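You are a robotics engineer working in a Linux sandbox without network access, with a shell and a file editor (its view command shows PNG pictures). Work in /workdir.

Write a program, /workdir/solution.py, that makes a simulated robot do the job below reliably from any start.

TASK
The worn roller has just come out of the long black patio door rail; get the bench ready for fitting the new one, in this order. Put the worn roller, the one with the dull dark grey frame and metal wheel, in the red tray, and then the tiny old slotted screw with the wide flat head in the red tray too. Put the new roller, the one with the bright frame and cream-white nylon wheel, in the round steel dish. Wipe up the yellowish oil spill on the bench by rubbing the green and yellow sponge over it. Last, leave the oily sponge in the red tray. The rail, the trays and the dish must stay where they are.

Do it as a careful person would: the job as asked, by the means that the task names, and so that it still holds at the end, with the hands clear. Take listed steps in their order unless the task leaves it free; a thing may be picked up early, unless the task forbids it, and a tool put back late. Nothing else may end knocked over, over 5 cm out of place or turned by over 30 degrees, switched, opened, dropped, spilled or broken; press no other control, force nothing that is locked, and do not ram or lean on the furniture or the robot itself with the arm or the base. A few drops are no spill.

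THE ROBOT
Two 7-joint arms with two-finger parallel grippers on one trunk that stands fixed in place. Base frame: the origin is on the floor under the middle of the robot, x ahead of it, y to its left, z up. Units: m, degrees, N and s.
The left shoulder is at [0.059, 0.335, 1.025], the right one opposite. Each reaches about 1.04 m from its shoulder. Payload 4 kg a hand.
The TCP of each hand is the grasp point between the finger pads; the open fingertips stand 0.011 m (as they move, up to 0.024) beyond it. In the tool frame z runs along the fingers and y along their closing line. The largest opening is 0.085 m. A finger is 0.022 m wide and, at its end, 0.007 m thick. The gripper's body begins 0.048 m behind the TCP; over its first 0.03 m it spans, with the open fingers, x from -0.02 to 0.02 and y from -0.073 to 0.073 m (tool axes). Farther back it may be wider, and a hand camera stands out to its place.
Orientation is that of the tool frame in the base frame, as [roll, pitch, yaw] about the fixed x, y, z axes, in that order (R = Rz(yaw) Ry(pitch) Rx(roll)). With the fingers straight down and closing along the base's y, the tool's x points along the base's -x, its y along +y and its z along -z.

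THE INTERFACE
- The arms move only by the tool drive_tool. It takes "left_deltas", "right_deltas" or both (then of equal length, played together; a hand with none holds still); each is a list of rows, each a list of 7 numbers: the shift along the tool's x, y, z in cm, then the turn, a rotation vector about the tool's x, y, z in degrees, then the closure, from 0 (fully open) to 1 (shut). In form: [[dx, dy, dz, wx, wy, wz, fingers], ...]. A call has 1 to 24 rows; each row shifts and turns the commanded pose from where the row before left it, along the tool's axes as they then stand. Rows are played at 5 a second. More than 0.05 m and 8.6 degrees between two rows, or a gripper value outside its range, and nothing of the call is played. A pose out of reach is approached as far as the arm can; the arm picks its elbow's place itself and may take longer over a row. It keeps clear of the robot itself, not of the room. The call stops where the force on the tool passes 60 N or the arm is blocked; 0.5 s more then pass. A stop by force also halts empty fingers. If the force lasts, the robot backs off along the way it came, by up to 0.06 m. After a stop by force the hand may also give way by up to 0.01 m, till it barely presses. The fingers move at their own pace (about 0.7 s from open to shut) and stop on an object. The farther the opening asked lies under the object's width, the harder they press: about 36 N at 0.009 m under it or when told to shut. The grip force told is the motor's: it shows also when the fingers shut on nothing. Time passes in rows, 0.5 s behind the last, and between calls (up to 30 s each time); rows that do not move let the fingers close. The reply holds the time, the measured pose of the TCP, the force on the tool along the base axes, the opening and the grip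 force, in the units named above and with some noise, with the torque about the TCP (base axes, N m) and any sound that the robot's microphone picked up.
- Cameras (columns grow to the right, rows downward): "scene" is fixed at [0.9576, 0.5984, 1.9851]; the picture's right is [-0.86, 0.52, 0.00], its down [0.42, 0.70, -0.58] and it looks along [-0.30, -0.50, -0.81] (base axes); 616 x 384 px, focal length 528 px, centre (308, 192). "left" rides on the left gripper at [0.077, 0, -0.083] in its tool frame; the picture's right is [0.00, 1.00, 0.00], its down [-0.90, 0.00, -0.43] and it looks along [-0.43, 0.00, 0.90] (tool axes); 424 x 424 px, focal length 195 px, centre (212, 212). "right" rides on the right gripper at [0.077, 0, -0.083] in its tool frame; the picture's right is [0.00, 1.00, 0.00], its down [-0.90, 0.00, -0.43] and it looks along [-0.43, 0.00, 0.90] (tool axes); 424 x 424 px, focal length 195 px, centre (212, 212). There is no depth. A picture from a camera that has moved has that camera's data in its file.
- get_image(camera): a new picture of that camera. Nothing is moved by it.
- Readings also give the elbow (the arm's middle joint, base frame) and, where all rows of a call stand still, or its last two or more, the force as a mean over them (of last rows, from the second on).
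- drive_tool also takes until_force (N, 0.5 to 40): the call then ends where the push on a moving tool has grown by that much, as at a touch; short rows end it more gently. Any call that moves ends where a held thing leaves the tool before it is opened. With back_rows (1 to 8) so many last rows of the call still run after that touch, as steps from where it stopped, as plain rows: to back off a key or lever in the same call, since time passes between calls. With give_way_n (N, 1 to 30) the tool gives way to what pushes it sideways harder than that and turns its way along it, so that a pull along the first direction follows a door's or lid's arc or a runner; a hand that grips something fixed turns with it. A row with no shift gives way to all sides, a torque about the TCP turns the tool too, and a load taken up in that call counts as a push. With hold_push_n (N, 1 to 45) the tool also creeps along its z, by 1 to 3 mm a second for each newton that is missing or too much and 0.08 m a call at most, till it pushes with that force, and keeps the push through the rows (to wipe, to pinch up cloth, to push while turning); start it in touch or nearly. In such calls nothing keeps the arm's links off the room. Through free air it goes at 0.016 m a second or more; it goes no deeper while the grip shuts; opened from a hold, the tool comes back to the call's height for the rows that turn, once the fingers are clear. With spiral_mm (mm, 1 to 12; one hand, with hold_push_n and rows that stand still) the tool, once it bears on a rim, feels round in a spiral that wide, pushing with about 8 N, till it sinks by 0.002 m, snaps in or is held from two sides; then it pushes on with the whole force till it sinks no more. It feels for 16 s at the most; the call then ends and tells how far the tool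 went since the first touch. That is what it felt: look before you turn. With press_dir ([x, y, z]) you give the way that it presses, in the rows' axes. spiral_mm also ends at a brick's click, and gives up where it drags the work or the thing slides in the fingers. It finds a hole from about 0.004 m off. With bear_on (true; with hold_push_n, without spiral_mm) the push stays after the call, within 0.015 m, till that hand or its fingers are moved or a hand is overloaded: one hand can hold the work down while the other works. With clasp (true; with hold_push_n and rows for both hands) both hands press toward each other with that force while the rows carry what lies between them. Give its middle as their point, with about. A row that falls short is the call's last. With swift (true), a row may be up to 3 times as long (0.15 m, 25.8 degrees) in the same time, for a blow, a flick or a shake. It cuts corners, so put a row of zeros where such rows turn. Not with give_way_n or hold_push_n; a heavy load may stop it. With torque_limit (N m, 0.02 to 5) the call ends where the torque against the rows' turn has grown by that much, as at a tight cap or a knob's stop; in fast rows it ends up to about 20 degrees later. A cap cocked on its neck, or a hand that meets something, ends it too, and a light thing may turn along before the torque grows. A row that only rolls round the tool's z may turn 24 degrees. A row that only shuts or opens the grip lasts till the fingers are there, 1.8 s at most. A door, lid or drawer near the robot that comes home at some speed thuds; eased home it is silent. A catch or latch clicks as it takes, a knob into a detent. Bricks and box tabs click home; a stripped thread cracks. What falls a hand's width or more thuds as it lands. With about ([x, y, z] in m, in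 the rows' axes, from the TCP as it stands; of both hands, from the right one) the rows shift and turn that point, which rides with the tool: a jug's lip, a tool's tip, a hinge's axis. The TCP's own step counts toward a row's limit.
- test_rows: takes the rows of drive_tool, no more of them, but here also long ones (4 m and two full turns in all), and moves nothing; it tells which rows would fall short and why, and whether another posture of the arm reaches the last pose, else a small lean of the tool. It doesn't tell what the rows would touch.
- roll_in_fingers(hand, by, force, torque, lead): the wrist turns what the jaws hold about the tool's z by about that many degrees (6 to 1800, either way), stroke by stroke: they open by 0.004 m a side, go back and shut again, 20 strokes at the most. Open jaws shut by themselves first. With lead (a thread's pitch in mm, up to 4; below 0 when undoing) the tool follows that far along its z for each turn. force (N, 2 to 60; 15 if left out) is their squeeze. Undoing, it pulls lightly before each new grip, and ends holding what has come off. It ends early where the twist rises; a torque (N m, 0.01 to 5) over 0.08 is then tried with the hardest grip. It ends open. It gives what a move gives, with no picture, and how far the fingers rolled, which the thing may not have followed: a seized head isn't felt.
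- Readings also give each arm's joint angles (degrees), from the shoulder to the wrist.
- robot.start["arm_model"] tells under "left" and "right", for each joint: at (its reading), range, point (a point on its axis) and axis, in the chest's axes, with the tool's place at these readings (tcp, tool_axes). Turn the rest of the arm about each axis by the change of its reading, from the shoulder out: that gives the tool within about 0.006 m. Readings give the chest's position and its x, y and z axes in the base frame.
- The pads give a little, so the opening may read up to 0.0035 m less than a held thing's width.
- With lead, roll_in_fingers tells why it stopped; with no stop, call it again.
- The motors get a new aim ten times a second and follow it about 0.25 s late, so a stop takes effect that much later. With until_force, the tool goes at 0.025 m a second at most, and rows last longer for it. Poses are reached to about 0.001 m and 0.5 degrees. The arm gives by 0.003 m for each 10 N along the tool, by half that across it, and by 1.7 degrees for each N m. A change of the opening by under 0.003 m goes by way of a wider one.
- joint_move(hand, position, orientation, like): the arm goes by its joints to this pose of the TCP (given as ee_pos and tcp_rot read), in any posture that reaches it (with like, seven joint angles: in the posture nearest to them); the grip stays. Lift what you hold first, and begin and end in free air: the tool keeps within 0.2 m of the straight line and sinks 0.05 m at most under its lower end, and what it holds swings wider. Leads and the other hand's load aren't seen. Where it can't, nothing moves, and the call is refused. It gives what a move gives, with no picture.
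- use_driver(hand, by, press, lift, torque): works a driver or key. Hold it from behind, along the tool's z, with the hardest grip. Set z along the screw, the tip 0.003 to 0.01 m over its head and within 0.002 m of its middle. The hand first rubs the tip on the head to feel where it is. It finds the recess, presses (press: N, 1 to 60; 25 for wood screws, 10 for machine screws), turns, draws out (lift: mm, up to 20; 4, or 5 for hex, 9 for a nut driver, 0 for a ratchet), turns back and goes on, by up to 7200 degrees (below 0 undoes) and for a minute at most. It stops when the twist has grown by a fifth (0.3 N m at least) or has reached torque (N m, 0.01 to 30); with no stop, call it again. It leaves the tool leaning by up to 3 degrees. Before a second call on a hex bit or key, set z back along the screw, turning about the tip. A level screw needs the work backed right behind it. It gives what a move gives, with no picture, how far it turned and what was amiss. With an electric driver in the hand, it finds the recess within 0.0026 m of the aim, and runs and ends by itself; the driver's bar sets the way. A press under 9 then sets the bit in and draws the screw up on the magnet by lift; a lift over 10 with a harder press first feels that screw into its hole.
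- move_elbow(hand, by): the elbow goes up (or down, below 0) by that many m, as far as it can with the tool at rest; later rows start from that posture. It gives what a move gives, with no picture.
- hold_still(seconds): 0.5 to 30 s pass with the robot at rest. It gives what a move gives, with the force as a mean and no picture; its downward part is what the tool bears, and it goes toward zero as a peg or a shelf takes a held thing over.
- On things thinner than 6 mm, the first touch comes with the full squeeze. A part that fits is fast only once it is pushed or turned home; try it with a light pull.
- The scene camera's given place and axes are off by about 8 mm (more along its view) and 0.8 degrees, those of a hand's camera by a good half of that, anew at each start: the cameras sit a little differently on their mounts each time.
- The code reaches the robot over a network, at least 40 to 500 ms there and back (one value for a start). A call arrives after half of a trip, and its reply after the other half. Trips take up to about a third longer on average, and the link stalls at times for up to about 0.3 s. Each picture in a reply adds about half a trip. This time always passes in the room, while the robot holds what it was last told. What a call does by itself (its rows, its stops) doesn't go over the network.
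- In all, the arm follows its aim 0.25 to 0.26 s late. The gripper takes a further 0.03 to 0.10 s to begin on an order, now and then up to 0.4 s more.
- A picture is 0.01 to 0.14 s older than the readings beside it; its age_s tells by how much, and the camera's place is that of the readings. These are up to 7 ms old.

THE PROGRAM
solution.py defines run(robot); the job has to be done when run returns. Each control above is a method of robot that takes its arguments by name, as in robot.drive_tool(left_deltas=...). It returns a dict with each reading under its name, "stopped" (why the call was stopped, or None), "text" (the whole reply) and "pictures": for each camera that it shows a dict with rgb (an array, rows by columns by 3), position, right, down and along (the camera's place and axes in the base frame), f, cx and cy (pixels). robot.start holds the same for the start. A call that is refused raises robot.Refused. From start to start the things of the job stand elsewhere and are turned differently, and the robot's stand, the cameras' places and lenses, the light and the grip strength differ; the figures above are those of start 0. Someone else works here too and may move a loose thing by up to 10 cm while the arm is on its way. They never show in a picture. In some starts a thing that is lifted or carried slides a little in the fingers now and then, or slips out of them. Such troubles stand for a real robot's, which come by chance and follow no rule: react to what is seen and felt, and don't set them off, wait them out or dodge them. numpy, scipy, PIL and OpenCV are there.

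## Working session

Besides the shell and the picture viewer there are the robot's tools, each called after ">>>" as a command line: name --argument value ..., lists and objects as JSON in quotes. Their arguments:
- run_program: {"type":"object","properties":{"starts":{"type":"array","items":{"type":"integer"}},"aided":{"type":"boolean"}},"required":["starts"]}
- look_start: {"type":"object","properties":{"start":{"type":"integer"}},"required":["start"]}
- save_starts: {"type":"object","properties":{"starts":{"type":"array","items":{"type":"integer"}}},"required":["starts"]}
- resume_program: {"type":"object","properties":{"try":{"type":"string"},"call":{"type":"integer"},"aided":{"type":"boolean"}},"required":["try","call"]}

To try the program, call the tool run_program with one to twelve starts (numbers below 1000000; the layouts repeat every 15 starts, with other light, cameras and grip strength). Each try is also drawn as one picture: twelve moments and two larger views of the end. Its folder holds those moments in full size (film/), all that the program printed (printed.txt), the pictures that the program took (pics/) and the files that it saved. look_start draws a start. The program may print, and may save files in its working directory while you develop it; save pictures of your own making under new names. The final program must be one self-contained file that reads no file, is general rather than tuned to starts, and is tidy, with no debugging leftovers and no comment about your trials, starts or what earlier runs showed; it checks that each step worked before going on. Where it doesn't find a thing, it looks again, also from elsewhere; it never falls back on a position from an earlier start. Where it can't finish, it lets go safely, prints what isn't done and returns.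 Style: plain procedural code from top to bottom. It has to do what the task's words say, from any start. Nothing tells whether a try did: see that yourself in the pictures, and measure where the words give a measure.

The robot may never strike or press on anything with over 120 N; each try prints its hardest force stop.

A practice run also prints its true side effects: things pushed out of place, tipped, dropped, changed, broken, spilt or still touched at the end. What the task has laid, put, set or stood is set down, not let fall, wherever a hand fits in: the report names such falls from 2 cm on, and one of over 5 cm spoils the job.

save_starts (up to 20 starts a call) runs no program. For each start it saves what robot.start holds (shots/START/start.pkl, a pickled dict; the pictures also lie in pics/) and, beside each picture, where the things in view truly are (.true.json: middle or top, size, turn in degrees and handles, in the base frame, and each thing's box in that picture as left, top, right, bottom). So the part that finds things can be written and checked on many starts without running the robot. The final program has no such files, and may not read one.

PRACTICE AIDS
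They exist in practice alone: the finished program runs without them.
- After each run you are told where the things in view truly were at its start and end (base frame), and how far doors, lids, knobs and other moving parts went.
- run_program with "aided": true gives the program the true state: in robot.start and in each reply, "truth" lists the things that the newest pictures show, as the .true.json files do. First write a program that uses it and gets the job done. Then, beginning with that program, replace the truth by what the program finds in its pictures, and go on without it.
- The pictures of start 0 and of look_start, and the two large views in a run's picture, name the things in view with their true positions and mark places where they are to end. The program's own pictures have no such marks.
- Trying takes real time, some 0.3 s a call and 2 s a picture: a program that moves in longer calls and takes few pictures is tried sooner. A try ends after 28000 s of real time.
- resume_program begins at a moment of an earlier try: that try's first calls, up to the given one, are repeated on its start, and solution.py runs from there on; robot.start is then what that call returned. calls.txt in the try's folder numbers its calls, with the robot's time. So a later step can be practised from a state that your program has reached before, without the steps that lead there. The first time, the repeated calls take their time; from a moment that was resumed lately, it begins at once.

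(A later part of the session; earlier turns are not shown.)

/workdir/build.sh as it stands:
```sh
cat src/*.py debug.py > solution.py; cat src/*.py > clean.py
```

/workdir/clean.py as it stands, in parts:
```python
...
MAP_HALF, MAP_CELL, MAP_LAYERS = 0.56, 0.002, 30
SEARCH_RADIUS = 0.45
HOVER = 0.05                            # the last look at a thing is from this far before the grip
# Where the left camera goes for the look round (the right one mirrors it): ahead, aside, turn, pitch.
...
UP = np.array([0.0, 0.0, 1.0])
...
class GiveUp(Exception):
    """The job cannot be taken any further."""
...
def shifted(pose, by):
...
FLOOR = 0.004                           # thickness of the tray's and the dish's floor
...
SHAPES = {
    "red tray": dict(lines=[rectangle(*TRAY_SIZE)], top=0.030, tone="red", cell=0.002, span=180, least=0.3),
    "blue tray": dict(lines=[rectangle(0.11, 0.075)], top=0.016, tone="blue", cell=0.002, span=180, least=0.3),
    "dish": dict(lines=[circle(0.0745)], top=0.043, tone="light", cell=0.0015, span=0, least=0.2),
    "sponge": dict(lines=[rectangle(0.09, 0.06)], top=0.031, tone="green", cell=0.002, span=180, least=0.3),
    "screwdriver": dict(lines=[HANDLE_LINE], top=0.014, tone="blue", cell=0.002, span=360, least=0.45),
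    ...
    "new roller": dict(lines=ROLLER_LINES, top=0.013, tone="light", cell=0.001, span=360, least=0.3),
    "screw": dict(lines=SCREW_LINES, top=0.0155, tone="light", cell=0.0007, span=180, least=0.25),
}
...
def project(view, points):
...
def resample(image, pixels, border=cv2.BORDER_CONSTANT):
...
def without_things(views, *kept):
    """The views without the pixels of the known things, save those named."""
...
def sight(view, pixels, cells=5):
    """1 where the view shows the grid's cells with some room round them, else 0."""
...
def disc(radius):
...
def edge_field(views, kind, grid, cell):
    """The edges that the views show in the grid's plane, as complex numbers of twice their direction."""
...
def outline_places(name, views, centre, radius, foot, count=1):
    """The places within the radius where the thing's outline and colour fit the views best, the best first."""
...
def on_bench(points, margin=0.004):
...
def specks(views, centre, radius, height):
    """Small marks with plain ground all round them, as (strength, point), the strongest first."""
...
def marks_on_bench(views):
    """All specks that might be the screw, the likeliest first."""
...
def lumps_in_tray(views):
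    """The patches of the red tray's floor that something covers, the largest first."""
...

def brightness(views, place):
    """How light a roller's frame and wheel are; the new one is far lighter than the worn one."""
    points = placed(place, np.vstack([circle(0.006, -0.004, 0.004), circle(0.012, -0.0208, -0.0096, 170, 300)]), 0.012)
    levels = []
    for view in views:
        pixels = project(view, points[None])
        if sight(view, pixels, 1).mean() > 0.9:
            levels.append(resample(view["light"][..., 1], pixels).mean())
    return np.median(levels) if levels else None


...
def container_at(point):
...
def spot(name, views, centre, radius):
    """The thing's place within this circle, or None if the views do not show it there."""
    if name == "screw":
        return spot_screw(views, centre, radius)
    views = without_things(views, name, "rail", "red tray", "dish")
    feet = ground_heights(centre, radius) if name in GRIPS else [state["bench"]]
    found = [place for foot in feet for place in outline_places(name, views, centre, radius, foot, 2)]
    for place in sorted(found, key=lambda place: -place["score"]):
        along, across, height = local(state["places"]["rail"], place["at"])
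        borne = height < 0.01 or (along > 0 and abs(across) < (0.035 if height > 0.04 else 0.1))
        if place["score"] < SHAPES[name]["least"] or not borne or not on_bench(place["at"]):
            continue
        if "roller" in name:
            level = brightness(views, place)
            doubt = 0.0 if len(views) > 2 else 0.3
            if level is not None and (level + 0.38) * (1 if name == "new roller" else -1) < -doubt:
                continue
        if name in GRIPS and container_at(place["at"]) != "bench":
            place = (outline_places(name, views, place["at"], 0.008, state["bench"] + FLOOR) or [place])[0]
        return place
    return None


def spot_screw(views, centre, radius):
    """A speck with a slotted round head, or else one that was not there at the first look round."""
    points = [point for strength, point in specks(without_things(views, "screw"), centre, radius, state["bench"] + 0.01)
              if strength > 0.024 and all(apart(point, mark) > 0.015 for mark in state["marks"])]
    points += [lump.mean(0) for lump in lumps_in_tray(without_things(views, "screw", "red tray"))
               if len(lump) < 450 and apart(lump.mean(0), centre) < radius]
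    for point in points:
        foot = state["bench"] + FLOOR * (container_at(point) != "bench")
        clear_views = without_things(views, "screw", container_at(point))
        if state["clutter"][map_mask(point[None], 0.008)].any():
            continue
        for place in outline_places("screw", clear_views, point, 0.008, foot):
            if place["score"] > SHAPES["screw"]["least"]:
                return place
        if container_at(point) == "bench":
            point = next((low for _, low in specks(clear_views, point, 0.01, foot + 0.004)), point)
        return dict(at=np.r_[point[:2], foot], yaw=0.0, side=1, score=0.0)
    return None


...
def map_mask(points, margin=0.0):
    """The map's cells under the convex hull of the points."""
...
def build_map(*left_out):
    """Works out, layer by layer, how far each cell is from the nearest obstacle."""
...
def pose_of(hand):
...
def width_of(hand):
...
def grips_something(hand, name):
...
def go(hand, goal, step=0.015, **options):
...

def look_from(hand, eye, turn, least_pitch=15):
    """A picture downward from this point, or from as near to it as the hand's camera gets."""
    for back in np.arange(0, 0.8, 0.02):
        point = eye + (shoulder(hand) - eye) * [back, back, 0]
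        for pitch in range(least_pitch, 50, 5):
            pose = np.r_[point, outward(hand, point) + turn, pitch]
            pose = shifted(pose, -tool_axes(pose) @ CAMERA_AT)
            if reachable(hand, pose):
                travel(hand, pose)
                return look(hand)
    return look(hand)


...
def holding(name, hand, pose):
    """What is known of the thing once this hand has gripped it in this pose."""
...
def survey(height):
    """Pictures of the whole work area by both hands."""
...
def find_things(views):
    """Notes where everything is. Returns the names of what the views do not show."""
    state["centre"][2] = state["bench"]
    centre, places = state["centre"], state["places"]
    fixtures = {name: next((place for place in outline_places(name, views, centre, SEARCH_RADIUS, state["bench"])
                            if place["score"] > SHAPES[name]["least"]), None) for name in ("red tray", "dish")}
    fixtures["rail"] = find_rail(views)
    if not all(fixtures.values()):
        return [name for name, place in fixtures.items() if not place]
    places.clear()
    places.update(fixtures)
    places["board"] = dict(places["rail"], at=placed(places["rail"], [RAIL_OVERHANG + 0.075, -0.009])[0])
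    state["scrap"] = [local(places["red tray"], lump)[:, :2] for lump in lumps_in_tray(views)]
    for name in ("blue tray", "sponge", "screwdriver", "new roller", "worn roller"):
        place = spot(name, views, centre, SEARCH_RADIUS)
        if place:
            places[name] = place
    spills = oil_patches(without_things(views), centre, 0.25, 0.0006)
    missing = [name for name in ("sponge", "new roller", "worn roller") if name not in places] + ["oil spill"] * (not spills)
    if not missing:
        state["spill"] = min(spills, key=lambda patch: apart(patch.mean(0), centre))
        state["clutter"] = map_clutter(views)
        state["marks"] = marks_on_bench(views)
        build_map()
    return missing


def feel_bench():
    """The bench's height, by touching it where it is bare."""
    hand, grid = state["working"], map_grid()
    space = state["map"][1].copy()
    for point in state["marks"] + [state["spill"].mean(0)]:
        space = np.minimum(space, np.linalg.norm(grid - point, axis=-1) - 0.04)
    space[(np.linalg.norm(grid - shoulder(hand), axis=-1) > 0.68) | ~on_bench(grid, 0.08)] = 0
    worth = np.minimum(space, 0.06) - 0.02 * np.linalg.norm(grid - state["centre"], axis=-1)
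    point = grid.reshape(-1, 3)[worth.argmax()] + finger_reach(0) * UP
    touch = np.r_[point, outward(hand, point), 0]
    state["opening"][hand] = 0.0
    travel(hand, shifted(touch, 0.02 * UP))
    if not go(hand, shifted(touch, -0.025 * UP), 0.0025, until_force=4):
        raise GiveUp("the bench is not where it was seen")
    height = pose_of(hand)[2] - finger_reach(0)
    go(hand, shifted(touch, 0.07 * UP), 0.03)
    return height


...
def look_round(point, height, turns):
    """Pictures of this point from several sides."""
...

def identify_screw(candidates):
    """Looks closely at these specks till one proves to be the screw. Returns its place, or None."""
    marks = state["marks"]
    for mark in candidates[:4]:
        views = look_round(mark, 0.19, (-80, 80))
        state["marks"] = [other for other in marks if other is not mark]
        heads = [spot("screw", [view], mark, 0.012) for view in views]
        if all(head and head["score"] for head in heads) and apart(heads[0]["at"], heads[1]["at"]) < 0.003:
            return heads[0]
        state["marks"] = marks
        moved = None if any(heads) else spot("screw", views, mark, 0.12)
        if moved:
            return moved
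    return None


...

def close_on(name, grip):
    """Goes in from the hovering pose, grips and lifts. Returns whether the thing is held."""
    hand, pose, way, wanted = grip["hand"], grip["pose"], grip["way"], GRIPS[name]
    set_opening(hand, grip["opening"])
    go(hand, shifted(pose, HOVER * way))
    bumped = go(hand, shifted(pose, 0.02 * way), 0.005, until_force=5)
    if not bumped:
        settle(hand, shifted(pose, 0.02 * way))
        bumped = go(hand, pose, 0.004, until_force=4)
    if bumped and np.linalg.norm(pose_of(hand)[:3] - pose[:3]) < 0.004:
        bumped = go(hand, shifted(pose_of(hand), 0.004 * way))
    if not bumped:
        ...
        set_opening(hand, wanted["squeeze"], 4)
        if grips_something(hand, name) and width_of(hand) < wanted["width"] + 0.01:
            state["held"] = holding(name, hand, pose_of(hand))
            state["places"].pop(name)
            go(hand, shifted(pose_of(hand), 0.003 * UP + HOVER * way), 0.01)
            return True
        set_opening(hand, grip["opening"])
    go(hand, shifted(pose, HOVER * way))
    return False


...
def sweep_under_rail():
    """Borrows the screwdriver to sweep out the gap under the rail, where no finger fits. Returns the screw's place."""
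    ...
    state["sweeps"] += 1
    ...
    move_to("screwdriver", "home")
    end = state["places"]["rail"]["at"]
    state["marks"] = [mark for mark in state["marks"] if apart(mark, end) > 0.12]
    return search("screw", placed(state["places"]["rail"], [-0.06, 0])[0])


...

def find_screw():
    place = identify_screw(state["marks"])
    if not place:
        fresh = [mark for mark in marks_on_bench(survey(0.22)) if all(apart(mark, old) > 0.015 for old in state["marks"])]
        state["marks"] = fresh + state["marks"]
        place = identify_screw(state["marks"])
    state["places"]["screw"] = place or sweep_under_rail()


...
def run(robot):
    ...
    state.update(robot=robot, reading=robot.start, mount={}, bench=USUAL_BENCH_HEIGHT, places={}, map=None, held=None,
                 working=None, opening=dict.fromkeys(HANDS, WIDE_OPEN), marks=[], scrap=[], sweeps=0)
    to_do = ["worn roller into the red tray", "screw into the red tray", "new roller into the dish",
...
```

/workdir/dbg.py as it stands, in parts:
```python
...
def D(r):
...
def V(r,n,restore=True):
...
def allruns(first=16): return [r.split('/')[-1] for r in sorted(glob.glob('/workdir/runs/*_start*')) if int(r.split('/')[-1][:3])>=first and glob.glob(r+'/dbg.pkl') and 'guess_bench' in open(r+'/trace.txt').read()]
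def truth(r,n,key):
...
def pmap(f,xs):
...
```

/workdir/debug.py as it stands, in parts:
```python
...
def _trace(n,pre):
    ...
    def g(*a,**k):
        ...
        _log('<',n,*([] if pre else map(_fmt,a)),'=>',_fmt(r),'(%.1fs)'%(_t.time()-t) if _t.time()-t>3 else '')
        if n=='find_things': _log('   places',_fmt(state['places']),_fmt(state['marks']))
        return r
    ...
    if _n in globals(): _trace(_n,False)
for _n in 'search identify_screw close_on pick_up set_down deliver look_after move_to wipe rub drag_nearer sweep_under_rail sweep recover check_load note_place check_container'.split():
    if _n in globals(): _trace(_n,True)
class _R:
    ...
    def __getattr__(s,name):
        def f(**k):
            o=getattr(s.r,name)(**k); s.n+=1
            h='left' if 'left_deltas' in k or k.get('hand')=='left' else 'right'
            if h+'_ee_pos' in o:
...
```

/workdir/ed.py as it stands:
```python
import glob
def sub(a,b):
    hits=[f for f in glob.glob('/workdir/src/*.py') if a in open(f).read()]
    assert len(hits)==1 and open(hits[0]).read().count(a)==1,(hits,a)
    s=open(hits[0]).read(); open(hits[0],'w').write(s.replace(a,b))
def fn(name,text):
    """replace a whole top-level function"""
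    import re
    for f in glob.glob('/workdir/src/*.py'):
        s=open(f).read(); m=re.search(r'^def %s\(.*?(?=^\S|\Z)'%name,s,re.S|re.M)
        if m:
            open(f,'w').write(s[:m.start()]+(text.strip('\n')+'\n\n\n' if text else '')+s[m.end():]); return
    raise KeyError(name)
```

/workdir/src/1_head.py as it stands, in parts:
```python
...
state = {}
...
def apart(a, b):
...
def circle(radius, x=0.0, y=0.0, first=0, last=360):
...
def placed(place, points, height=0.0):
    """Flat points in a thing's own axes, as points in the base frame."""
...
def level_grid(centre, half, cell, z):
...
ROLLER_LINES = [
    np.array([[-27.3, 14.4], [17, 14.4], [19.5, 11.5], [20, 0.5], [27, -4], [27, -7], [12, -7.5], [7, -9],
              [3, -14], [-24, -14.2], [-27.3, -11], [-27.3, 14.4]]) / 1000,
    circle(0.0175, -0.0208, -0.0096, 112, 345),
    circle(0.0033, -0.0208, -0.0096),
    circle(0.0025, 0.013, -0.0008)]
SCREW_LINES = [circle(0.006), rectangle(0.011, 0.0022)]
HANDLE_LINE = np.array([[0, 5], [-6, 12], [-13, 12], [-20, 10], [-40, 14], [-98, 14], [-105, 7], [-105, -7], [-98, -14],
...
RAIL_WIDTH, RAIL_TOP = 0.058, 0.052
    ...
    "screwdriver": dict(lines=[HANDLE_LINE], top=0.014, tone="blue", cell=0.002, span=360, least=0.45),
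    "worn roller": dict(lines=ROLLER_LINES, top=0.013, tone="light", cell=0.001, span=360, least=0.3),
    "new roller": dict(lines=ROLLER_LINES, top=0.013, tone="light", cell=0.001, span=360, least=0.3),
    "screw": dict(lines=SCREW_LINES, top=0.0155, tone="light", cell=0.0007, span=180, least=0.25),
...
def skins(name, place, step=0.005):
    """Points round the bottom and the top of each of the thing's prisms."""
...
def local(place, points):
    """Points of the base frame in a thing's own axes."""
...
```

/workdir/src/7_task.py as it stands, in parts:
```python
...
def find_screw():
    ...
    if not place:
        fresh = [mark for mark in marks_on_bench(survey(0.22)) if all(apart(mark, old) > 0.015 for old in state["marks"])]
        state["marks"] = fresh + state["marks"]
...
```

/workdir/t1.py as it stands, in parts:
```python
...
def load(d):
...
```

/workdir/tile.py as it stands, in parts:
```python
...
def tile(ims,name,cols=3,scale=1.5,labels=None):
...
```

```bash
cd /workdir; cat > t10.py <<'E'
from dbg import *
def attached(view,point):
    grid=level_grid(point,0.03,0.001,point[2]); px=project(view,grid)
    grey=resample(view['light'].mean(2),px,cv2.BORDER_REPLICATE)
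    det=abs(cv2.GaussianBlur(grey,(0,0),0.7)-cv2.GaussianBlur(grey,(0,0),2.0))*sight(view,px,7)
    rr=np.linalg.norm(grid[...,:2]-point[:2],axis=-1); out=[]
    for th in (0.03,0.05):
        lab=cv2.connectedComponents(cv2.dilate((det>th).astype(np.uint8),disc(1)))[1]
        mine=np.isin(lab,lab[(rr<0.005)&(lab>0)])
        out.append(rr[mine].max() if mine.any() else 0)
    return out
def f(r):
    d=D(r); rows=[]
    for n in range(11,min(len(d['pics']),21 if '127' in r else 70)):
        v=V(r,n)
        if 'clutter' not in state or '121' in r: continue
        t=truth(r,n,'slotted'); t=np.zeros(3) if t is None else t
        vs=without_things([v],'screw')
        for s,p in specks(vs,v['eye'],0.2,state['bench']+0.01):
            if s<0.02 or state["clutter"][map_mask(p[None], 0.008)].any(): continue
            h=outline_places('screw',vs,p,0.008,state['bench'])
            crop=resample(v['picture']['rgb'],project(v,level_grid(p,0.03,0.0006,p[2])))
            rows.append((r,n,apart(p,t),s,h[0]['score'] if h else 0,*attached(vs[0],p),np.linalg.norm(v['eye']-p),crop))
    return rows
pickle.dump(sum(pmap(f,allruns()),[]),open('v/sc.pkl','wb'))
E
cat > t10b.py <<'E'
from dbg import *
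R=pickle.load(open('v/sc.pkl','rb')); n,d,s,h,a1,a2,dist=np.array([r[1:-1] for r in R]).T
t=d<0.012; print(t.sum(),(~t).sum())
for nm,x in dict(s=s,h=h,a1=a1,a2=a2).items(): print(nm,np.percentile(x[t],[0,2,10,50,90,98,100]),np.percentile(x[~t],[0,2,10,50,90,98,100]))
i=[k for k in np.argsort(-s) if not t[k]][:48]+[k for k in np.argsort(-a2) if t[k]][:12]
tile([R[k][-1] for k in i],'o1',12,1.2,['%.0f %.0f %.0f'%(s[k]*1000,h[k]*100,a2[k]*1000) for k in i])
E
export OMP_NUM_THREADS=1 OPENBLAS_NUM_THREADS=1; time python t10.py; python t10b.py
```

```text
132 121
s [0.0215 0.0259 0.032  0.0479 0.0676 0.0817 0.0936] [0.02   0.0203 0.0211 0.034  0.0651 0.0825 0.0861]
h [0.1448 0.2105 0.2884 0.4014 0.5567 0.6132 0.6427] [0.1159 0.1481 0.1719 0.2521 0.3061 0.3262 0.3783]
a1 [0.0076 0.0088 0.0099 0.0117 0.0139 0.0424 0.0424] [0.     0.0056 0.0098 0.031  0.0424 0.0424 0.0424]
a2 [0.0067 0.0073 0.0081 0.0095 0.0122 0.0393 0.0424] [0.     0.     0.0073 0.0304 0.0391 0.0424 0.0424]
real	0m21.053s
user	0m35.081s
sys	0m3.153s
```

View /workdir/v/o1.png

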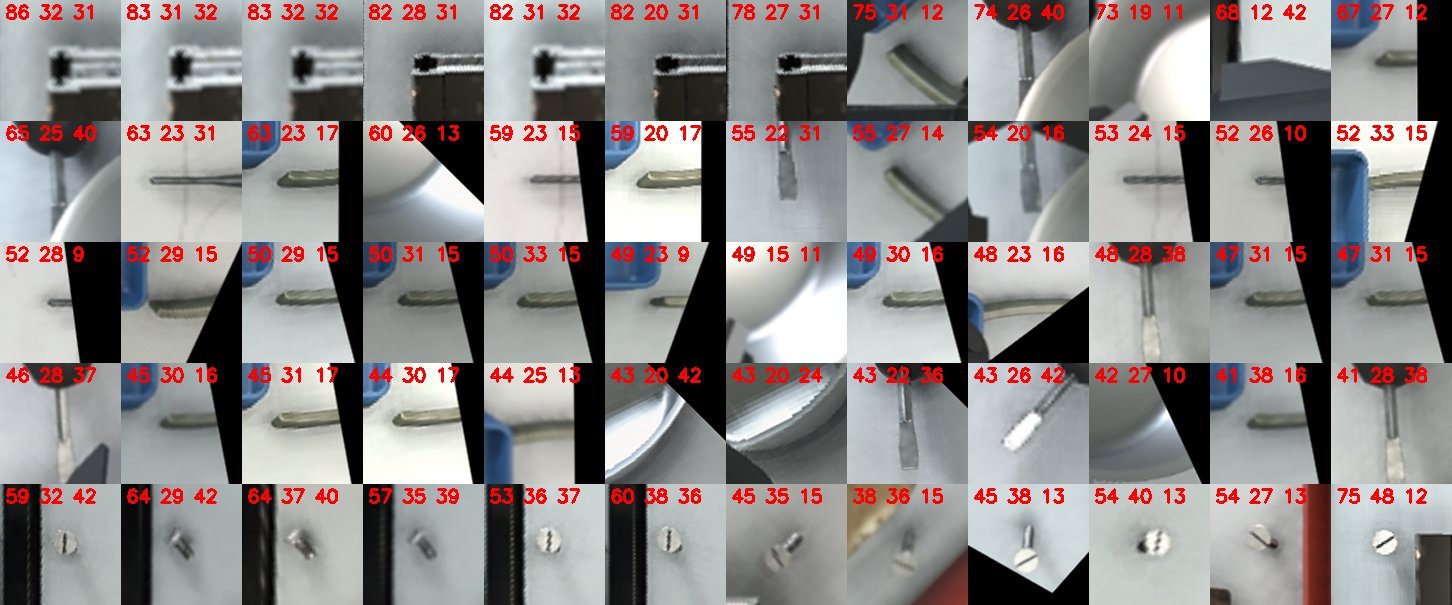

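```bash
cd /workdir; cp -r src bak/src_026; python - <<'E'
from ed import *
fn('brightness','''
def roller_colours(views, place):
    """How light, how red and how yellow a roller's frame (first row) and its wheel are; None if they are hidden."""
    parts = np.vstack([circle(0.006, -0.015, 0.005), circle(0.006, 0.002, 0.004)]), circle(0.0135, -0.0208, -0.0096, 140, 320)
    colours = []
    for part in parts:
        pixels = [project(view, placed(place, part, 0.012)[None]) for view in views]
        seen = np.vstack([resample(view["light"], at)[sight(view, at, 1) > 0] for view, at in zip(views, pixels)])
        if not len(seen):
            return None
        red, level, blue = seen.T
        colours.append(np.median([level, red - level, level - blue], axis=1))
    return np.array(colours)


def looks_like(name, views, place):
    """Whether the colours at this place are that roller's; the new one is far lighter than the worn one."""
    colours = roller_colours(views, place)
    if colours is None:
        return place["score"] > 0.3
    lightness = (colours[:, 0].mean() + 0.38) * (1 if name == "new roller" else -1)
    return abs(colours[:, 1:] - ROLLER_HUES[name]).max() < 0.095 and lightness > (0.0 if len(views) > 2 else -0.25)
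''')
sub('''        if "roller" in name:
            level = brightness(views, place)
            doubt = 0.0 if len(views) > 2 else 0.3
            if level is not None and (level + 0.38) * (1 if name == "new roller" else -1) < -doubt:
                continue
''','''        if name in ROLLER_HUES and not looks_like(name, views, place):
            continue
''')
sub('centre, radius, foot, 2)]','centre, radius, foot, 4)]')
sub('''SCREW_LINES =''','''# How red and how yellow the frame and the wheel are beside the bench.
ROLLER_HUES = {"worn roller": [[-0.055, -0.01], [0.05, 0.18]], "new roller": [[-0.01, 0.0], [0.03, 0.08]]}
SCREW_LINES =''')
sub('''    "worn roller": dict(lines=ROLLER_LINES, top=0.013, tone="light", cell=0.001, span=360, least=0.3),
    "new roller": dict(lines=ROLLER_LINES, top=0.013, tone="light", cell=0.001, span=360, least=0.3),''',
'''    "worn roller": dict(lines=ROLLER_LINES, top=0.013, tone="light", cell=0.001, span=360, least=0.26),
    "new roller": dict(lines=ROLLER_LINES, top=0.013, tone="light", cell=0.001, span=360, least=0.285),''')
fn('marks_on_bench','''
def stands_alone(view, clear_view, point):
    """1 if the view shows a small mark here that joins on to nothing, -1 if it shows part of something larger, else 0."""
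    grid = level_grid(point, 0.03, 0.001, point[2])
    pixels, distance = project(view, grid), np.linalg.norm(grid - point, axis=-1)
    grey = resample(view["light"].mean(2), pixels, cv2.BORDER_REPLICATE)
    detail = abs(cv2.GaussianBlur(grey, (0, 0), 0.7) - cv2.GaussianBlur(grey, (0, 0), 2))
    detail *= sight(clear_view, pixels, 7) * on_bench(grid, 0.01)
    labels = cv2.connectedComponents(cv2.dilate((detail > 0.03).astype(np.uint8), disc(1)))[1]
    mark = np.isin(labels, labels[(distance < 0.005) & (labels > 0)])
    if distance[mark].max(initial=0) > 0.022:
        return -1
    return int(mark.any() and sight(view, pixels, 11)[mark].all())


def lone_specks(views, centre, radius):
    """The specks within this circle that might be the screw, the likeliest first."""
    clear_views, points = without_things(views, "screw"), []
    for strength, point in specks(clear_views, centre, radius, state["bench"] + 0.01):
        if strength > 0.02 and not state["clutter"][map_mask(point[None], 0.008)].max() > 0.001:
            vote = sum(stands_alone(view, clear_view, point) / np.linalg.norm(view["eye"] - point) ** 3
                       for view, clear_view in zip(views, clear_views))
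            if vote > 0 or (vote == 0 and radius < 0.02):
                points.append(point)
    return points
''')
E
sh build.sh; cat > t10.py <<'E'
from dbg import *
def f(r):
    d=D(r); rows=[]
    if '121' in r: return []
    for ns in [list(range(1,11))]+[[n] for n in range(11,min(len(d['pics']),21 if '127' in r else 70))]:
        vs=[V(r,n) for n in ns]; V(r,max(ns[0],11))
        t=truth(r,ns[0],'slotted'); t=np.zeros(3) if t is None else t
        c,rad=(state['centre'],0.45) if len(ns)>1 else (vs[0]['eye'],0.2)
        ok=lone_specks(vs,c,rad); cv=without_things(vs,'screw')
        for s,p in specks(cv,c,rad,state['bench']+0.01):
            acc=any(apart(p,q)<1e-4 for q in ok)
            if not acc and (apart(p,t)>0.012 or s<0.015): continue
            h=outline_places('screw',cv,p,0.008,state['bench'])
            v=min([v for v in vs if sight(v,project(v,p[None,None]),1)] or vs,key=lambda v:np.linalg.norm(v['eye']-p))
            crop=resample(v['picture']['rgb'],project(v,level_grid(p,0.03,0.0006,p[2])))
            rows.append((r,ns[0],apart(p,t),s,h[0]['score'] if h else 0,acc,crop))
    return rows
R=sum(pmap(f,allruns()),[])
n,d,s,h,acc=np.array([r[1:-1] for r in R]).T; t=d<0.012; acc=acc>0
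print('true acc',(t&acc).sum(),'true rej',(t&~acc).sum(),'false acc',(~t).sum(),' survey',(t&acc&(n==1)).sum(),(t&~acc&(n==1)).sum(),(~t&(n==1)).sum(),np.sort(s[t&(n==1)]))
i=[k for k in np.argsort(-s) if not t[k]][:36]+[k for k in np.argsort(-s) if t[k] and not acc[k]][:24]
tile([R[k][-1] for k in i],'o1',12,1.2,['%s%.0f %.0f v%d'%('FT'[int(t[k])],s[k]*1000,h[k]*100,n[k]) for k in i])
print([R[k][0][9:] for k in i])
E
export OMP_NUM_THREADS=1 OPENBLAS_NUM_THREADS=1; time python t10.py
```

```text
true acc 145 true rej 10 false acc 4  survey 19 1 0 [0.0175 0.0254 0.0324 0.0424 0.0453 0.0454 0.0466 0.0466 0.0479 0.0507 0.0523 0.0537 0.0544 0.0565 0.0582 0.0597 0.0604 0.0673 0.074  0.0795]
['7', '3', '11', '8', '126', '9', '6', '125', '7', '126', '126', '11', '126', '11']
real	1m0.059s
user	1m54.330s
sys	0m2.450s
```

View /workdir/v/o1.png

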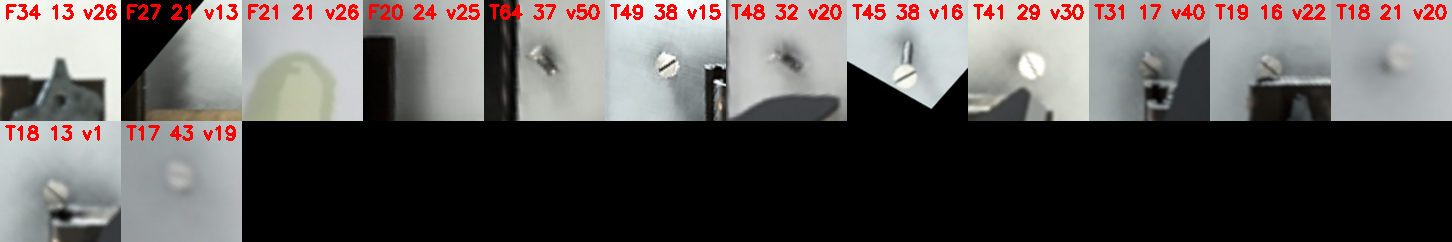

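```bash
cd /workdir; python - <<'E'
from ed import *
sub('sight(clear_view, pixels, 7) * on_bench(grid, 0.01)','sight(clear_view, pixels, 11) * on_bench(grid, 0.014)')
sub('if strength > 0.02 and not state["clutter"][map_mask(point[None], 0.008)].max() > 0.001:','if strength > 0.011 and not state["clutter"][map_mask(point[None], 0.008)].any():')
sub('(detail > 0.03)','(detail > 0.025)')
E
sh build.sh; sed -i 's/s<0.015/s<0.005/' t10.py; export OMP_NUM_THREADS=1 OPENBLAS_NUM_THREADS=1; time python t10.py
```

```text
true acc 152 true rej 8 false acc 36  survey 20 0 0 [0.0175 0.0254 0.0324 0.0424 0.0453 0.0454 0.0466 0.0466 0.0479 0.0507 0.0523 0.0537 0.0544 0.0565 0.0582 0.0597 0.0604 0.0673 0.074  0.0795]
['7', '8', '122', '8', '5', '2', '123', '1', '1', '3', '14', '120', '12', '13', '122', '14', '14', '14', '3', '5', '120', '12', '6', '1', '4', '4', '8', '2', '10', '123', '12', '10', '10', '4', '126', '9', '9', '6', '125', '7', '126', '5', '6', '7']
real	1m4.012s
user	2m2.157s
sys	0m2.530s
```

View /workdir/v/o1.png

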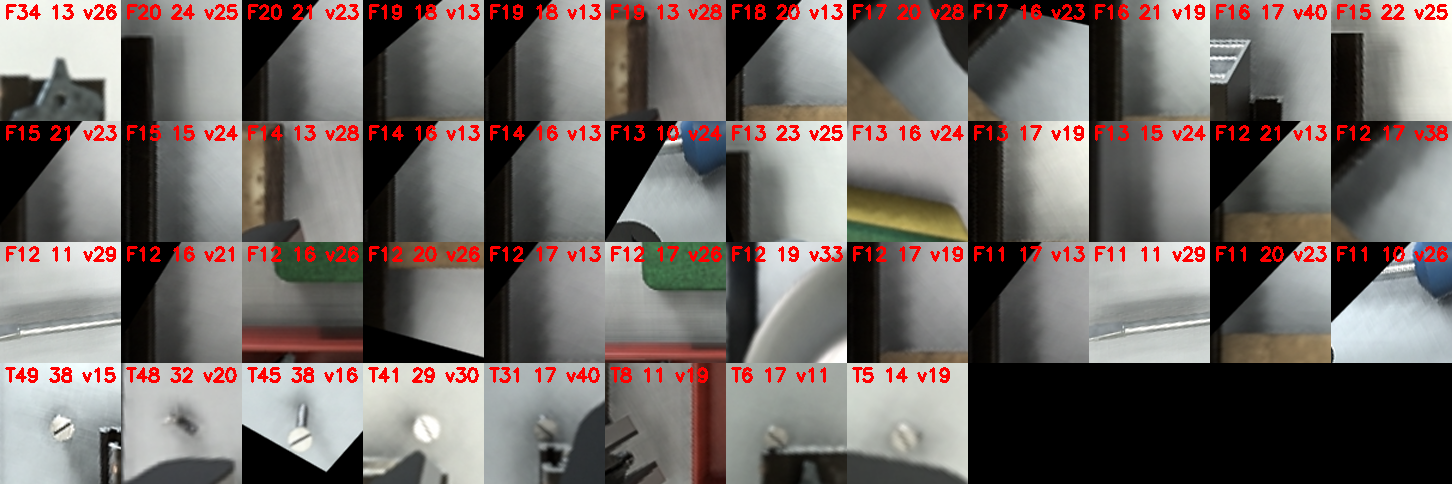

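```bash
cd /workdir; python - <<'E'
from ed import *
sub('''    labels = cv2.connectedComponents(cv2.dilate((detail > 0.025).astype(np.uint8), disc(1)))[1]
''','''    distinct = detail > max(0.022, 0.2 * detail[distance < 0.007].max())
    labels = cv2.connectedComponents(cv2.dilate(distinct.astype(np.uint8), disc(1)))[1]
''')
fn('lone_specks','''
def lone_specks(views, centre, radius):
    """The specks within this circle that are not the tip of some tool, as (strength, point), the strongest first."""
    clear_views = without_things(views, "screw")

    def alone(point):
        return radius < 0.02 or sum(stands_alone(view, clear_view, point) / np.linalg.norm(view["eye"] - point) ** 3
                                    for view, clear_view in zip(views, clear_views)) > 0

    return [(strength, point) for strength, point in specks(clear_views, centre, radius, state["bench"] + 0.01)
            if strength > 0.011 and not state["clutter"][map_mask(point[None], 0.006)].max() > 0.002 and alone(point)]
''')
fn('spot_screw','''
def spot_screw(views, centre, radius):
    """A speck with a slotted round head, or else a distinct one, as a fallen screw hides its slot."""
    found = lone_specks(views, centre, radius)
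    found += [(1.0, lump.mean(0)) for lump in lumps_in_tray(without_things(views, "screw", "red tray"))
              if len(lump) < 450 and apart(lump.mean(0), centre) < radius]
    fallen = []
    for strength, point in found:
        foot = state["bench"] + FLOOR * (container_at(point) != "bench")
        clear_views = without_things(views, "screw", container_at(point))
        for place in outline_places("screw", clear_views, point, 0.008, foot):
            if place["score"] > SHAPES["screw"]["least"]:
                return place
        if strength > 0.024 and not state["clutter"][map_mask(point[None], 0.006)].any():
            if container_at(point) == "bench":
                point = next((low for _, low in specks(clear_views, point, 0.01, foot + 0.004)), point)
            fallen.append(dict(at=np.r_[point[:2], foot], yaw=0.0, side=1, score=0.0))
    return next(iter(fallen), None)
''')
sub('cell=0.0007, span=180, least=0.25','cell=0.0007, span=180, least=0.265')
fn('identify_screw','''
def identify_screw(candidates):
    """Looks closely at these specks, and round them, till it sees the screw. Returns its place, or None."""
    fallen = None
    for _, point in candidates[:4]:
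        place = spot("screw", look_round(point, 0.19, (-80, 80)), point, 0.12)
        if place and place["score"]:
            return place
        fallen = fallen or place
    return fallen
''')
fn('find_screw','''
def find_screw():
    state["places"]["screw"] = (identify_screw(state["specks"])
                                or identify_screw(lone_specks(survey(0.22), state["centre"], SEARCH_RADIUS))
                                or sweep_under_rail())
''')
sub('''    end = state["places"]["rail"]["at"]
    state["marks"] = [mark for mark in state["marks"] if apart(mark, end) > 0.12]
''','')
sub(' marks=[], scrap',' scrap')
sub('''    if not missing:
        state["spill"] =''','''    if spills:
        state["spill"] =''')
sub('''        state["marks"] = marks_on_bench(views)
        build_map()
    return missing
''','''        state["specks"] = lone_specks(views, centre, SEARCH_RADIUS)
        build_map()
    return [name for name in ("sponge", "new roller", "worn roller") if name not in places] + ["oil spill"] * (not spills)
''')
sub('''    missing = [name for name in ("sponge", "new roller", "worn roller") if name not in places] + ["oil spill"] * (not spills)
''','')
sub('''def feel_bench():''','''def feel_bench(views):''')
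sub('''    space = state["map"][1].copy()
    for point in state["marks"] + [state["spill"].mean(0)]:
        space = np.minimum(space, np.linalg.norm(grid - point, axis=-1) - 0.04)
''','''    bare = cv2.GaussianBlur(abs(edge_field(views, "light", grid + np.float32(0.01 * UP), MAP_CELL)), (0, 0), 1.5) < 0.15
    space = np.minimum(state["map"][1], cv2.distanceTransform(bare.astype(np.uint8), cv2.DIST_L2, 5) * MAP_CELL)
    for _, point in state["specks"]:
        space = np.minimum(space, np.linalg.norm(grid - point, axis=-1) - 0.02)
''')
sub('''        if not missing:
            state["bench"] = feel_bench()
''','''        if state["map"] is not None:
            state["bench"] = feel_bench(views[2:])
''')
sub('''        for pitch in range(least_pitch, 50, 5):''','''        for pitch in [*range(best_pitch, 50, 5), *range(best_pitch, -1, -5)]:''')
sub('turn, least_pitch=15','turn, best_pitch=15')
sub('''            state["held"] = holding(name, hand, pose_of(hand))
            state["places"].pop(name)
            go(hand, shifted(pose_of(hand), 0.003 * UP + HOVER * way), 0.01)
            return True
        set_opening''','''            if lift(name, hand, way):
                return True
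        set_opening''')
sub('''        if grips_something(hand, name) and width_of(hand) < wanted["width"] + 0.01:
            if lift(name, hand, way):
                return True
''','''        if grips_something(hand, name) and width_of(hand) < wanted["width"] + 0.01 and lift(name, hand, way):
            return True
''')
sub('''def close_on(name, grip):''','''def lift(name, hand, way):
    """Lifts what the fingers hold, unless it proves too heavy to be the thing. Returns whether it did."""
    gripped = pose_of(hand)
    state["held"] = holding(name, hand, gripped)
    place = state["places"].pop(name)
    go(hand, shifted(gripped, 0.003 * UP + 0.015 * way), 0.006)
    if np.linalg.norm(state["robot"].hold_still(seconds=0.6)[hand + "_wrist_force"]) < HEAVIEST:
        go(hand, shifted(gripped, 0.003 * UP + HOVER * way), 0.01)
        return True
    state["held"], state["places"][name] = None, place
    go(hand, gripped, 0.004, until_force=8)
    return False


def close_on(name, grip):''')
sub('''HOVER = 0.05 ''','''HEAVIEST = 2.2                          # N; nothing that is to be picked up weighs as much
HOVER = 0.05 ''')
E
sed -i "s/,_fmt(state\['marks'\])/,_fmt(state.get('specks'))/; s/check_load/lift/" debug.py
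sed -i "s/h='left' if 'left_deltas' in k or k.get('hand')=='left' else 'right'/h='left' if 'left_deltas' in k else 'right' if 'right_deltas' in k else state['working']/" debug.py
sh build.sh; grep -n marks clean.py; cat > t11.py <<'E'
from dbg import *
def f(r):
    d=D(r); vs=[V(r,n) for n in range(1,11)]; V(r,11); out=r[4:]
    for b in (0.855,0.8597):
        state.update(bench=b,places={},scrap=[],map=None); out+=' %s'%find_things(vs)
        if b<0.858:
            def tv(h,g): raise GiveUp(g)
            clean.travel=tv; state['working']='left'
            try: feel_bench(vs)
            except GiveUp as e: g=e.args[0]; out+=' touch %s %.0f'%(g[:2].round(2),1000*min(apart(g,t['centre']) for p in d['pics'][:10] for t in p['truth']))
    t=truth(r,5,'slotted')
    out+=' '+' '.join('%.0f'%(1000*apart(state['places'][a]['at'],truth(r,5,b))) for a,b in(('worn roller','worn door'),('new roller','new nylon')) if a in state['places'])
    return out+' specks '+str([(round(float(s),3),t is not None and round(apart(p,t)*1000)) for s,p in state['specks']])
print('\n'.join(pmap(f,allruns())))
E
export OMP_NUM_THREADS=1 OPENBLAS_NUM_THREADS=1; time python t11.py; python t10.py
```

```text
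91:        marks = np.arange(step / 2, ends[-1], step)
92:        points.append(np.c_[np.interp(marks, ends, line[:, 0]), np.interp(marks, ends, line[:, 1])])
93:        directions.append(np.arctan2(legs[:, 1], legs[:, 0])[np.searchsorted(ends, marks) - 1])
342:def landmarks(view, grid, cell):
360:    marks = [landmarks(view, level_grid(view["eye"], 0.38, 0.001, state["bench"] + 0.01), 0.001) for view in views]
363:        if marks[i] is None or marks[j] is None:
365:        (points_a, a, pixels_a), (points_b, b, pixels_b) = marks[i], marks[j]
489:    """Small marks with plain ground all round them, as (strength, point), the strongest first."""
start13 ['new roller', 'worn roller'] touch [ 0.53 -0.02] 118 [] 2 2 specks []
start14 ['new roller', 'worn roller'] touch [0.63 0.02] 110 [] 1 0 specks [(0.061, 1)]
start1 ['new roller', 'worn roller'] touch [0.61 0.5 ] 136 [] 1 1 specks [(0.056, 1)]
start13 ['new roller', 'worn roller'] touch [ 0.53 -0.02] 118 [] 2 1 specks []
start2 ['new roller', 'worn roller'] touch [ 0.58 -0.01] 112 [] 1 1 specks [(0.056, 0)]
start3 ['new roller', 'worn roller'] touch [ 0.54 -0.06] 81 [] 2 0 specks [(0.048, 1)]
start4 ['new roller', 'worn roller'] touch [ 0.53 -0.06] 136 [] 1 1 specks [(0.058, 1)]
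start5 ['worn roller'] touch [ 0.56 -0.02] 117 [] 1 1 specks [(0.053, 2)]
start10 ['new roller', 'worn roller'] touch [ 0.58 -0.03] 115 [] 1 0 specks [(0.074, 1)]
start11 ['worn roller'] touch [ 0.53 -0.07] 76 [] 2 0 specks [(0.047, 1)]
start12 ['new roller', 'worn roller'] touch [0.63 0.  ] 134 [] 1 1 specks [(0.076, 1)]
start13 ['new roller', 'worn roller'] touch [ 0.53 -0.02] 119 [] 2 1 specks []
start6 ['new roller', 'worn roller'] touch [0.53 0.02] 107 [] 1 1 specks [(0.027, 4)]
start7 ['worn roller'] touch [ 0.57 -0.04] 79 [] 1 0 specks [(0.058, 2)]
start8 ['worn roller'] touch [0.58 0.05] 119 [] 1 1 specks [(0.042, 1)]
start9 ['worn roller'] touch [0.56 0.02] 113 [] 1 0 specks [(0.077, 4)]
start120 ['worn roller'] touch [0.59 0.05] 109 [] 1 1 specks [(0.047, 0)]
start121 ['new roller', 'worn roller'] touch [0.61 0.51] 140 [] 1 1 specks [(0.057, 3)]
start122 ['worn roller'] touch [ 0.58 -0.02] 120 [] 0 1 specks [(0.066, 1)]
start123 ['new roller', 'worn roller'] touch [ 0.54 -0.06] 82 [] 0 0 specks [(0.045, 1)]
start124 ['new roller', 'worn roller'] touch [ 0.53 -0.06] 141 [] 1 0 specks [(0.057, 1)]
start125 ['worn roller'] touch [ 0.56 -0.03] 118 [] 1 1 specks [(0.045, 0)]
start126 ['new roller', 'worn roller'] touch [0.53 0.02] 107 [] 0 1 specks [(0.034, 3)]
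start127 ['new roller', 'worn roller'] touch [ 0.58 -0.04] 81 [] 2 2 specks [(0.033, 2)]
real	5m18.893s
user	10m14.711s
sys	0m8.212s
multiprocessing.pool.RemoteTraceback: 
"""
Traceback (most recent call last):
  File "/workdir/t10.py", line 11, in f
    acc=any(apart(p,q)<1e-4 for q in ok)
  File "/workdir/t10.py", line 11, in <genexpr>
    acc=any(apart(p,q)<1e-4 for q in ok)
            ~~~~~^^^^^
  File "/workdir/clean.py", line 59, in apart
    return float(np.hypot(a[0] - b[0], a[1] - b[1]))
TypeError: only length-1 arrays can be converted to Python scalars
"""

The above exception was the direct cause of the following exception:

Traceback (most recent call last):
  File "/workdir/t10.py", line 18, in <module>
    R=sum(pmap(f,allruns()),[])
          ~~~~^^^^^^^^^^^^^
  File "/workdir/dbg.py", line 33, in pmap
    with mp.Pool(int(__import__('os').cpu_count() and len(__import__('os').sched_getaffinity(0)))) as P: return P.map(f,xs,1)
                                                                                                                ~~~~~^^^^^^^^
TypeError: only length-1 arrays can be converted to Python scalars
```

```bash
cd /workdir; cat > t12.py <<'E'
from dbg import *
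def f(r):
    d=D(r); vs=[V(r,n) for n in range(1,11)]; V(r,11); out=r[9:]+' b%.1f'%(state['bench']*1000-860)
    zs=np.arange(-5,6)
    for k,ft in(('worn door',RAIL_TOP),('new nylon',0)):
        t=truth(r,5,k); s=[outline_places('worn roller',vs,t,0.01,0.86+ft+z/1000)[0]['score'] for z in zs]
        out+=' %d:%.2f'%(zs[np.argmax(s)],max(s))
    return out
print(' | '.join(pmap(f,allruns())))
E
export OMP_NUM_THREADS=1 OPENBLAS_NUM_THREADS=1; python t12.py; sed -i 's/for q in ok/for _,q in ok/' t10.py; python t10.py
```

```text
13 b-0.3 1:0.33 0:0.32 | 14 b-0.2 0:0.35 0:0.43 | 1 b-5.0 -1:0.36 -1:0.31 | 13 b-0.3 -1:0.32 0:0.37 | 2 b-5.0 -1:0.34 0:0.41 | 3 b-0.4 0:0.36 0:0.38 | 4 b-0.4 -2:0.37 -2:0.41 | 5 b-0.4 -2:0.36 -1:0.36 | 10 b-0.4 1:0.38 1:0.45 | 11 b0.0 0:0.31 0:0.42 | 12 b-5.0 0:0.37 -1:0.41 | 13 b-0.2 0:0.33 0:0.39 | 6 b-0.4 -1:0.35 -1:0.40 | 7 b-5.0 -1:0.35 -2:0.38 | 8 b-0.2 0:0.36 3:0.41 | 9 b-0.3 0:0.40 2:0.44 | 120 b-0.3 -2:0.37 -2:0.35 | 121 b-5.0 -1:0.35 -1:0.36 | 122 b-5.0 0:0.35 0:0.43 | 123 b-0.6 -1:0.36 -2:0.35 | 124 b-0.4 1:0.34 -1:0.40 | 125 b-0.4 0:0.37 0:0.39 | 126 b-5.0 0:0.36 -1:0.41 | 127 b-0.5 0:0.35 1:0.38
true acc 153 true rej 7 false acc 54  survey 20 0 2 [0.0175 0.0254 0.0324 0.0424 0.0453 0.0454 0.0466 0.0466 0.0479 0.0507 0.0523 0.0537 0.0544 0.0565 0.0582 0.0597 0.0604 0.0673 0.074  0.0795]
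['13', '13', '13', '13', '13', '12', '7', '126', '12', '122', '8', '5', '2', '123', '1', '13', '1', '11', '7', '3', '122', '126', '14', '14', '11', '5', '120', '12', '13', '122', '123', '14', '14', '6', '123', '3', '6', '125', '7', '126', '5', '6', '7']
```

View /workdir/v/o1.png

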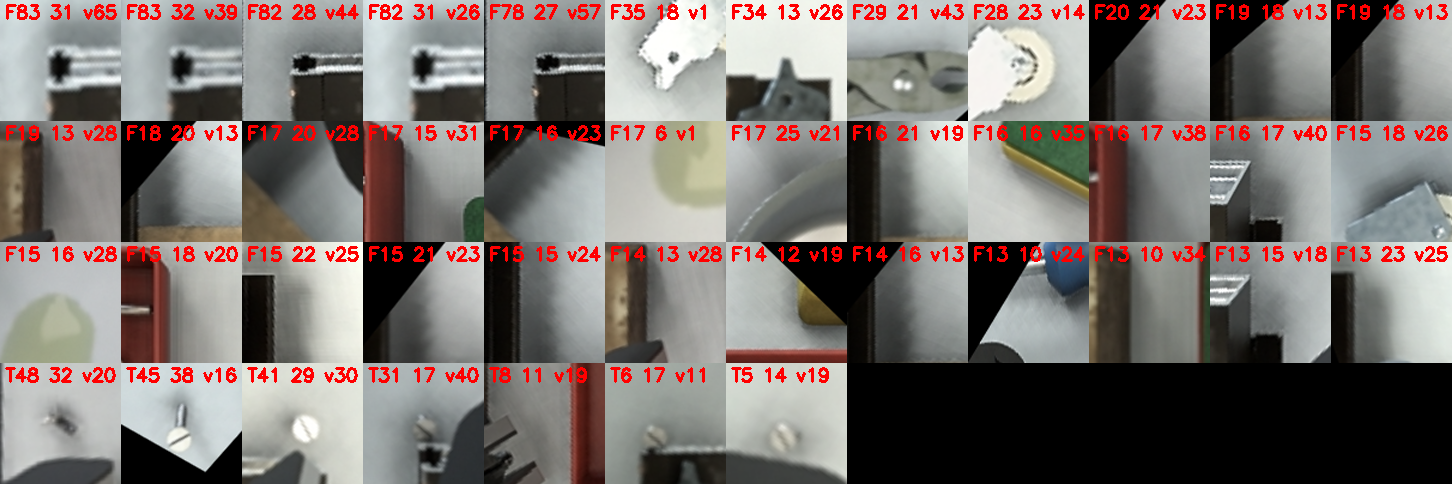

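```bash
cd /workdir; cat > t12.py <<'E'
from dbg import *
o=[]
for r in allruns():
    d=D(r); ra=d['state']['places']['rail']; t=truth(r,5,'patio door rail')
    o.append('%s %s'%(r[9:],(local(ra,t)[:2]*1000).round()))
print(' | '.join(o))
ims=[]
for r,n in (('022_start13',26),('022_start13',44),('022_start9',15),('026_start127',16),('026_start126',40),('026_start127',15)):
    v=V(r,n); ra=state['places']['rail']; im=cv2.resize(v['picture']['rgb'],None,fx=3,fy=3,interpolation=cv2.INTER_CUBIC)
    for s in skins('rail',ra):
        for p in project(v,s[local(ra,s)[:,0]<0.1]): cv2.circle(im,tuple(((p+.5)*3).astype(int)),1,(255,0,0),-1)
    c=((project(v,ra['at']+0.03*UP)+.5)*3); ims.append(cv2.getRectSubPix(im,(400,400),tuple(map(float,c))))
tile(ims,'o1',3,1,list('abcdef'))
E
python t12.py
```

```text
13 [423.   1.] | 14 [421.   2.] | 1 [420.   2.] | 13 [424.   1.] | 2 [421.   3.] | 3 [421.   1.] | 4 [420.   0.] | 5 [419.   2.] | 10 [422.   2.] | 11 [420.   2.] | 12 [420.   0.] | 13 [422.  -1.] | 6 [421.  -0.] | 7 [420.   1.] | 8 [420.   0.] | 9 [423.   2.] | 120 [420.   3.] | 121 [420.   1.] | 122 [419.   2.] | 123 [420.   1.] | 124 [421.  -2.] | 125 [421.   1.] | 126 [420.   1.] | 127 [423.  -1.]Traceback (most recent call last):
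  File "/workdir/t12.py", line 9, in <module>
    v=V(r,n); ra=state['places']['rail']; im=cv2.resize(v['picture']['rgb'],None,fx=3,fy=3,interpolation=cv2.INTER_CUBIC)
  File "/workdir/dbg.py", line 12, in V
    d=D(r); p=d['pics'][n]
              ~~~~~~~~~^^^
IndexError: list index out of range
```

View /workdir/v/o1.png

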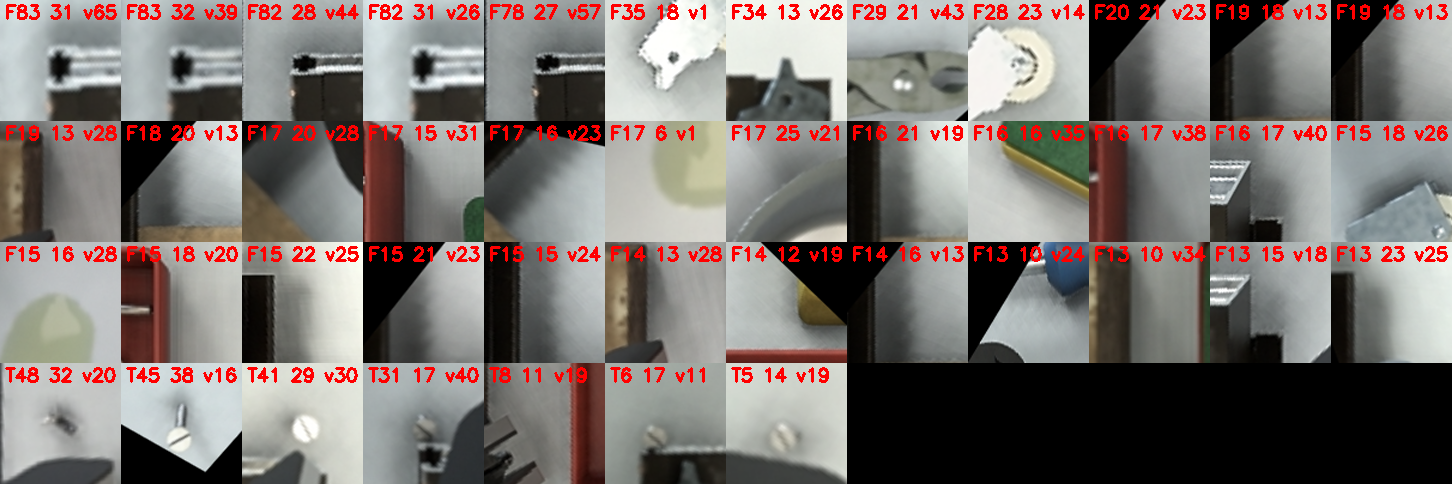

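```bash
cd /workdir; python - <<'E'
from dbg import *
for r in allruns():
    if r.endswith('start13'): print(r,len(D(r)['pics']),sorted({tuple(t['centre']) for p in D(r)['pics'] for t in p['truth'] if 'patio door rail' in t['name']}))
E
sed -i "s/('022_start13',44)/('018_start13',26)/" t12.py; python t12.py >/dev/null
```

```text
016_start13 40 [(0.479, 0.47, 0.898)]
018_start13 422 [(0.47, 0.47, 0.898), (0.479, 0.47, 0.898)]
022_start13 35 [(0.479, 0.47, 0.898)]
```

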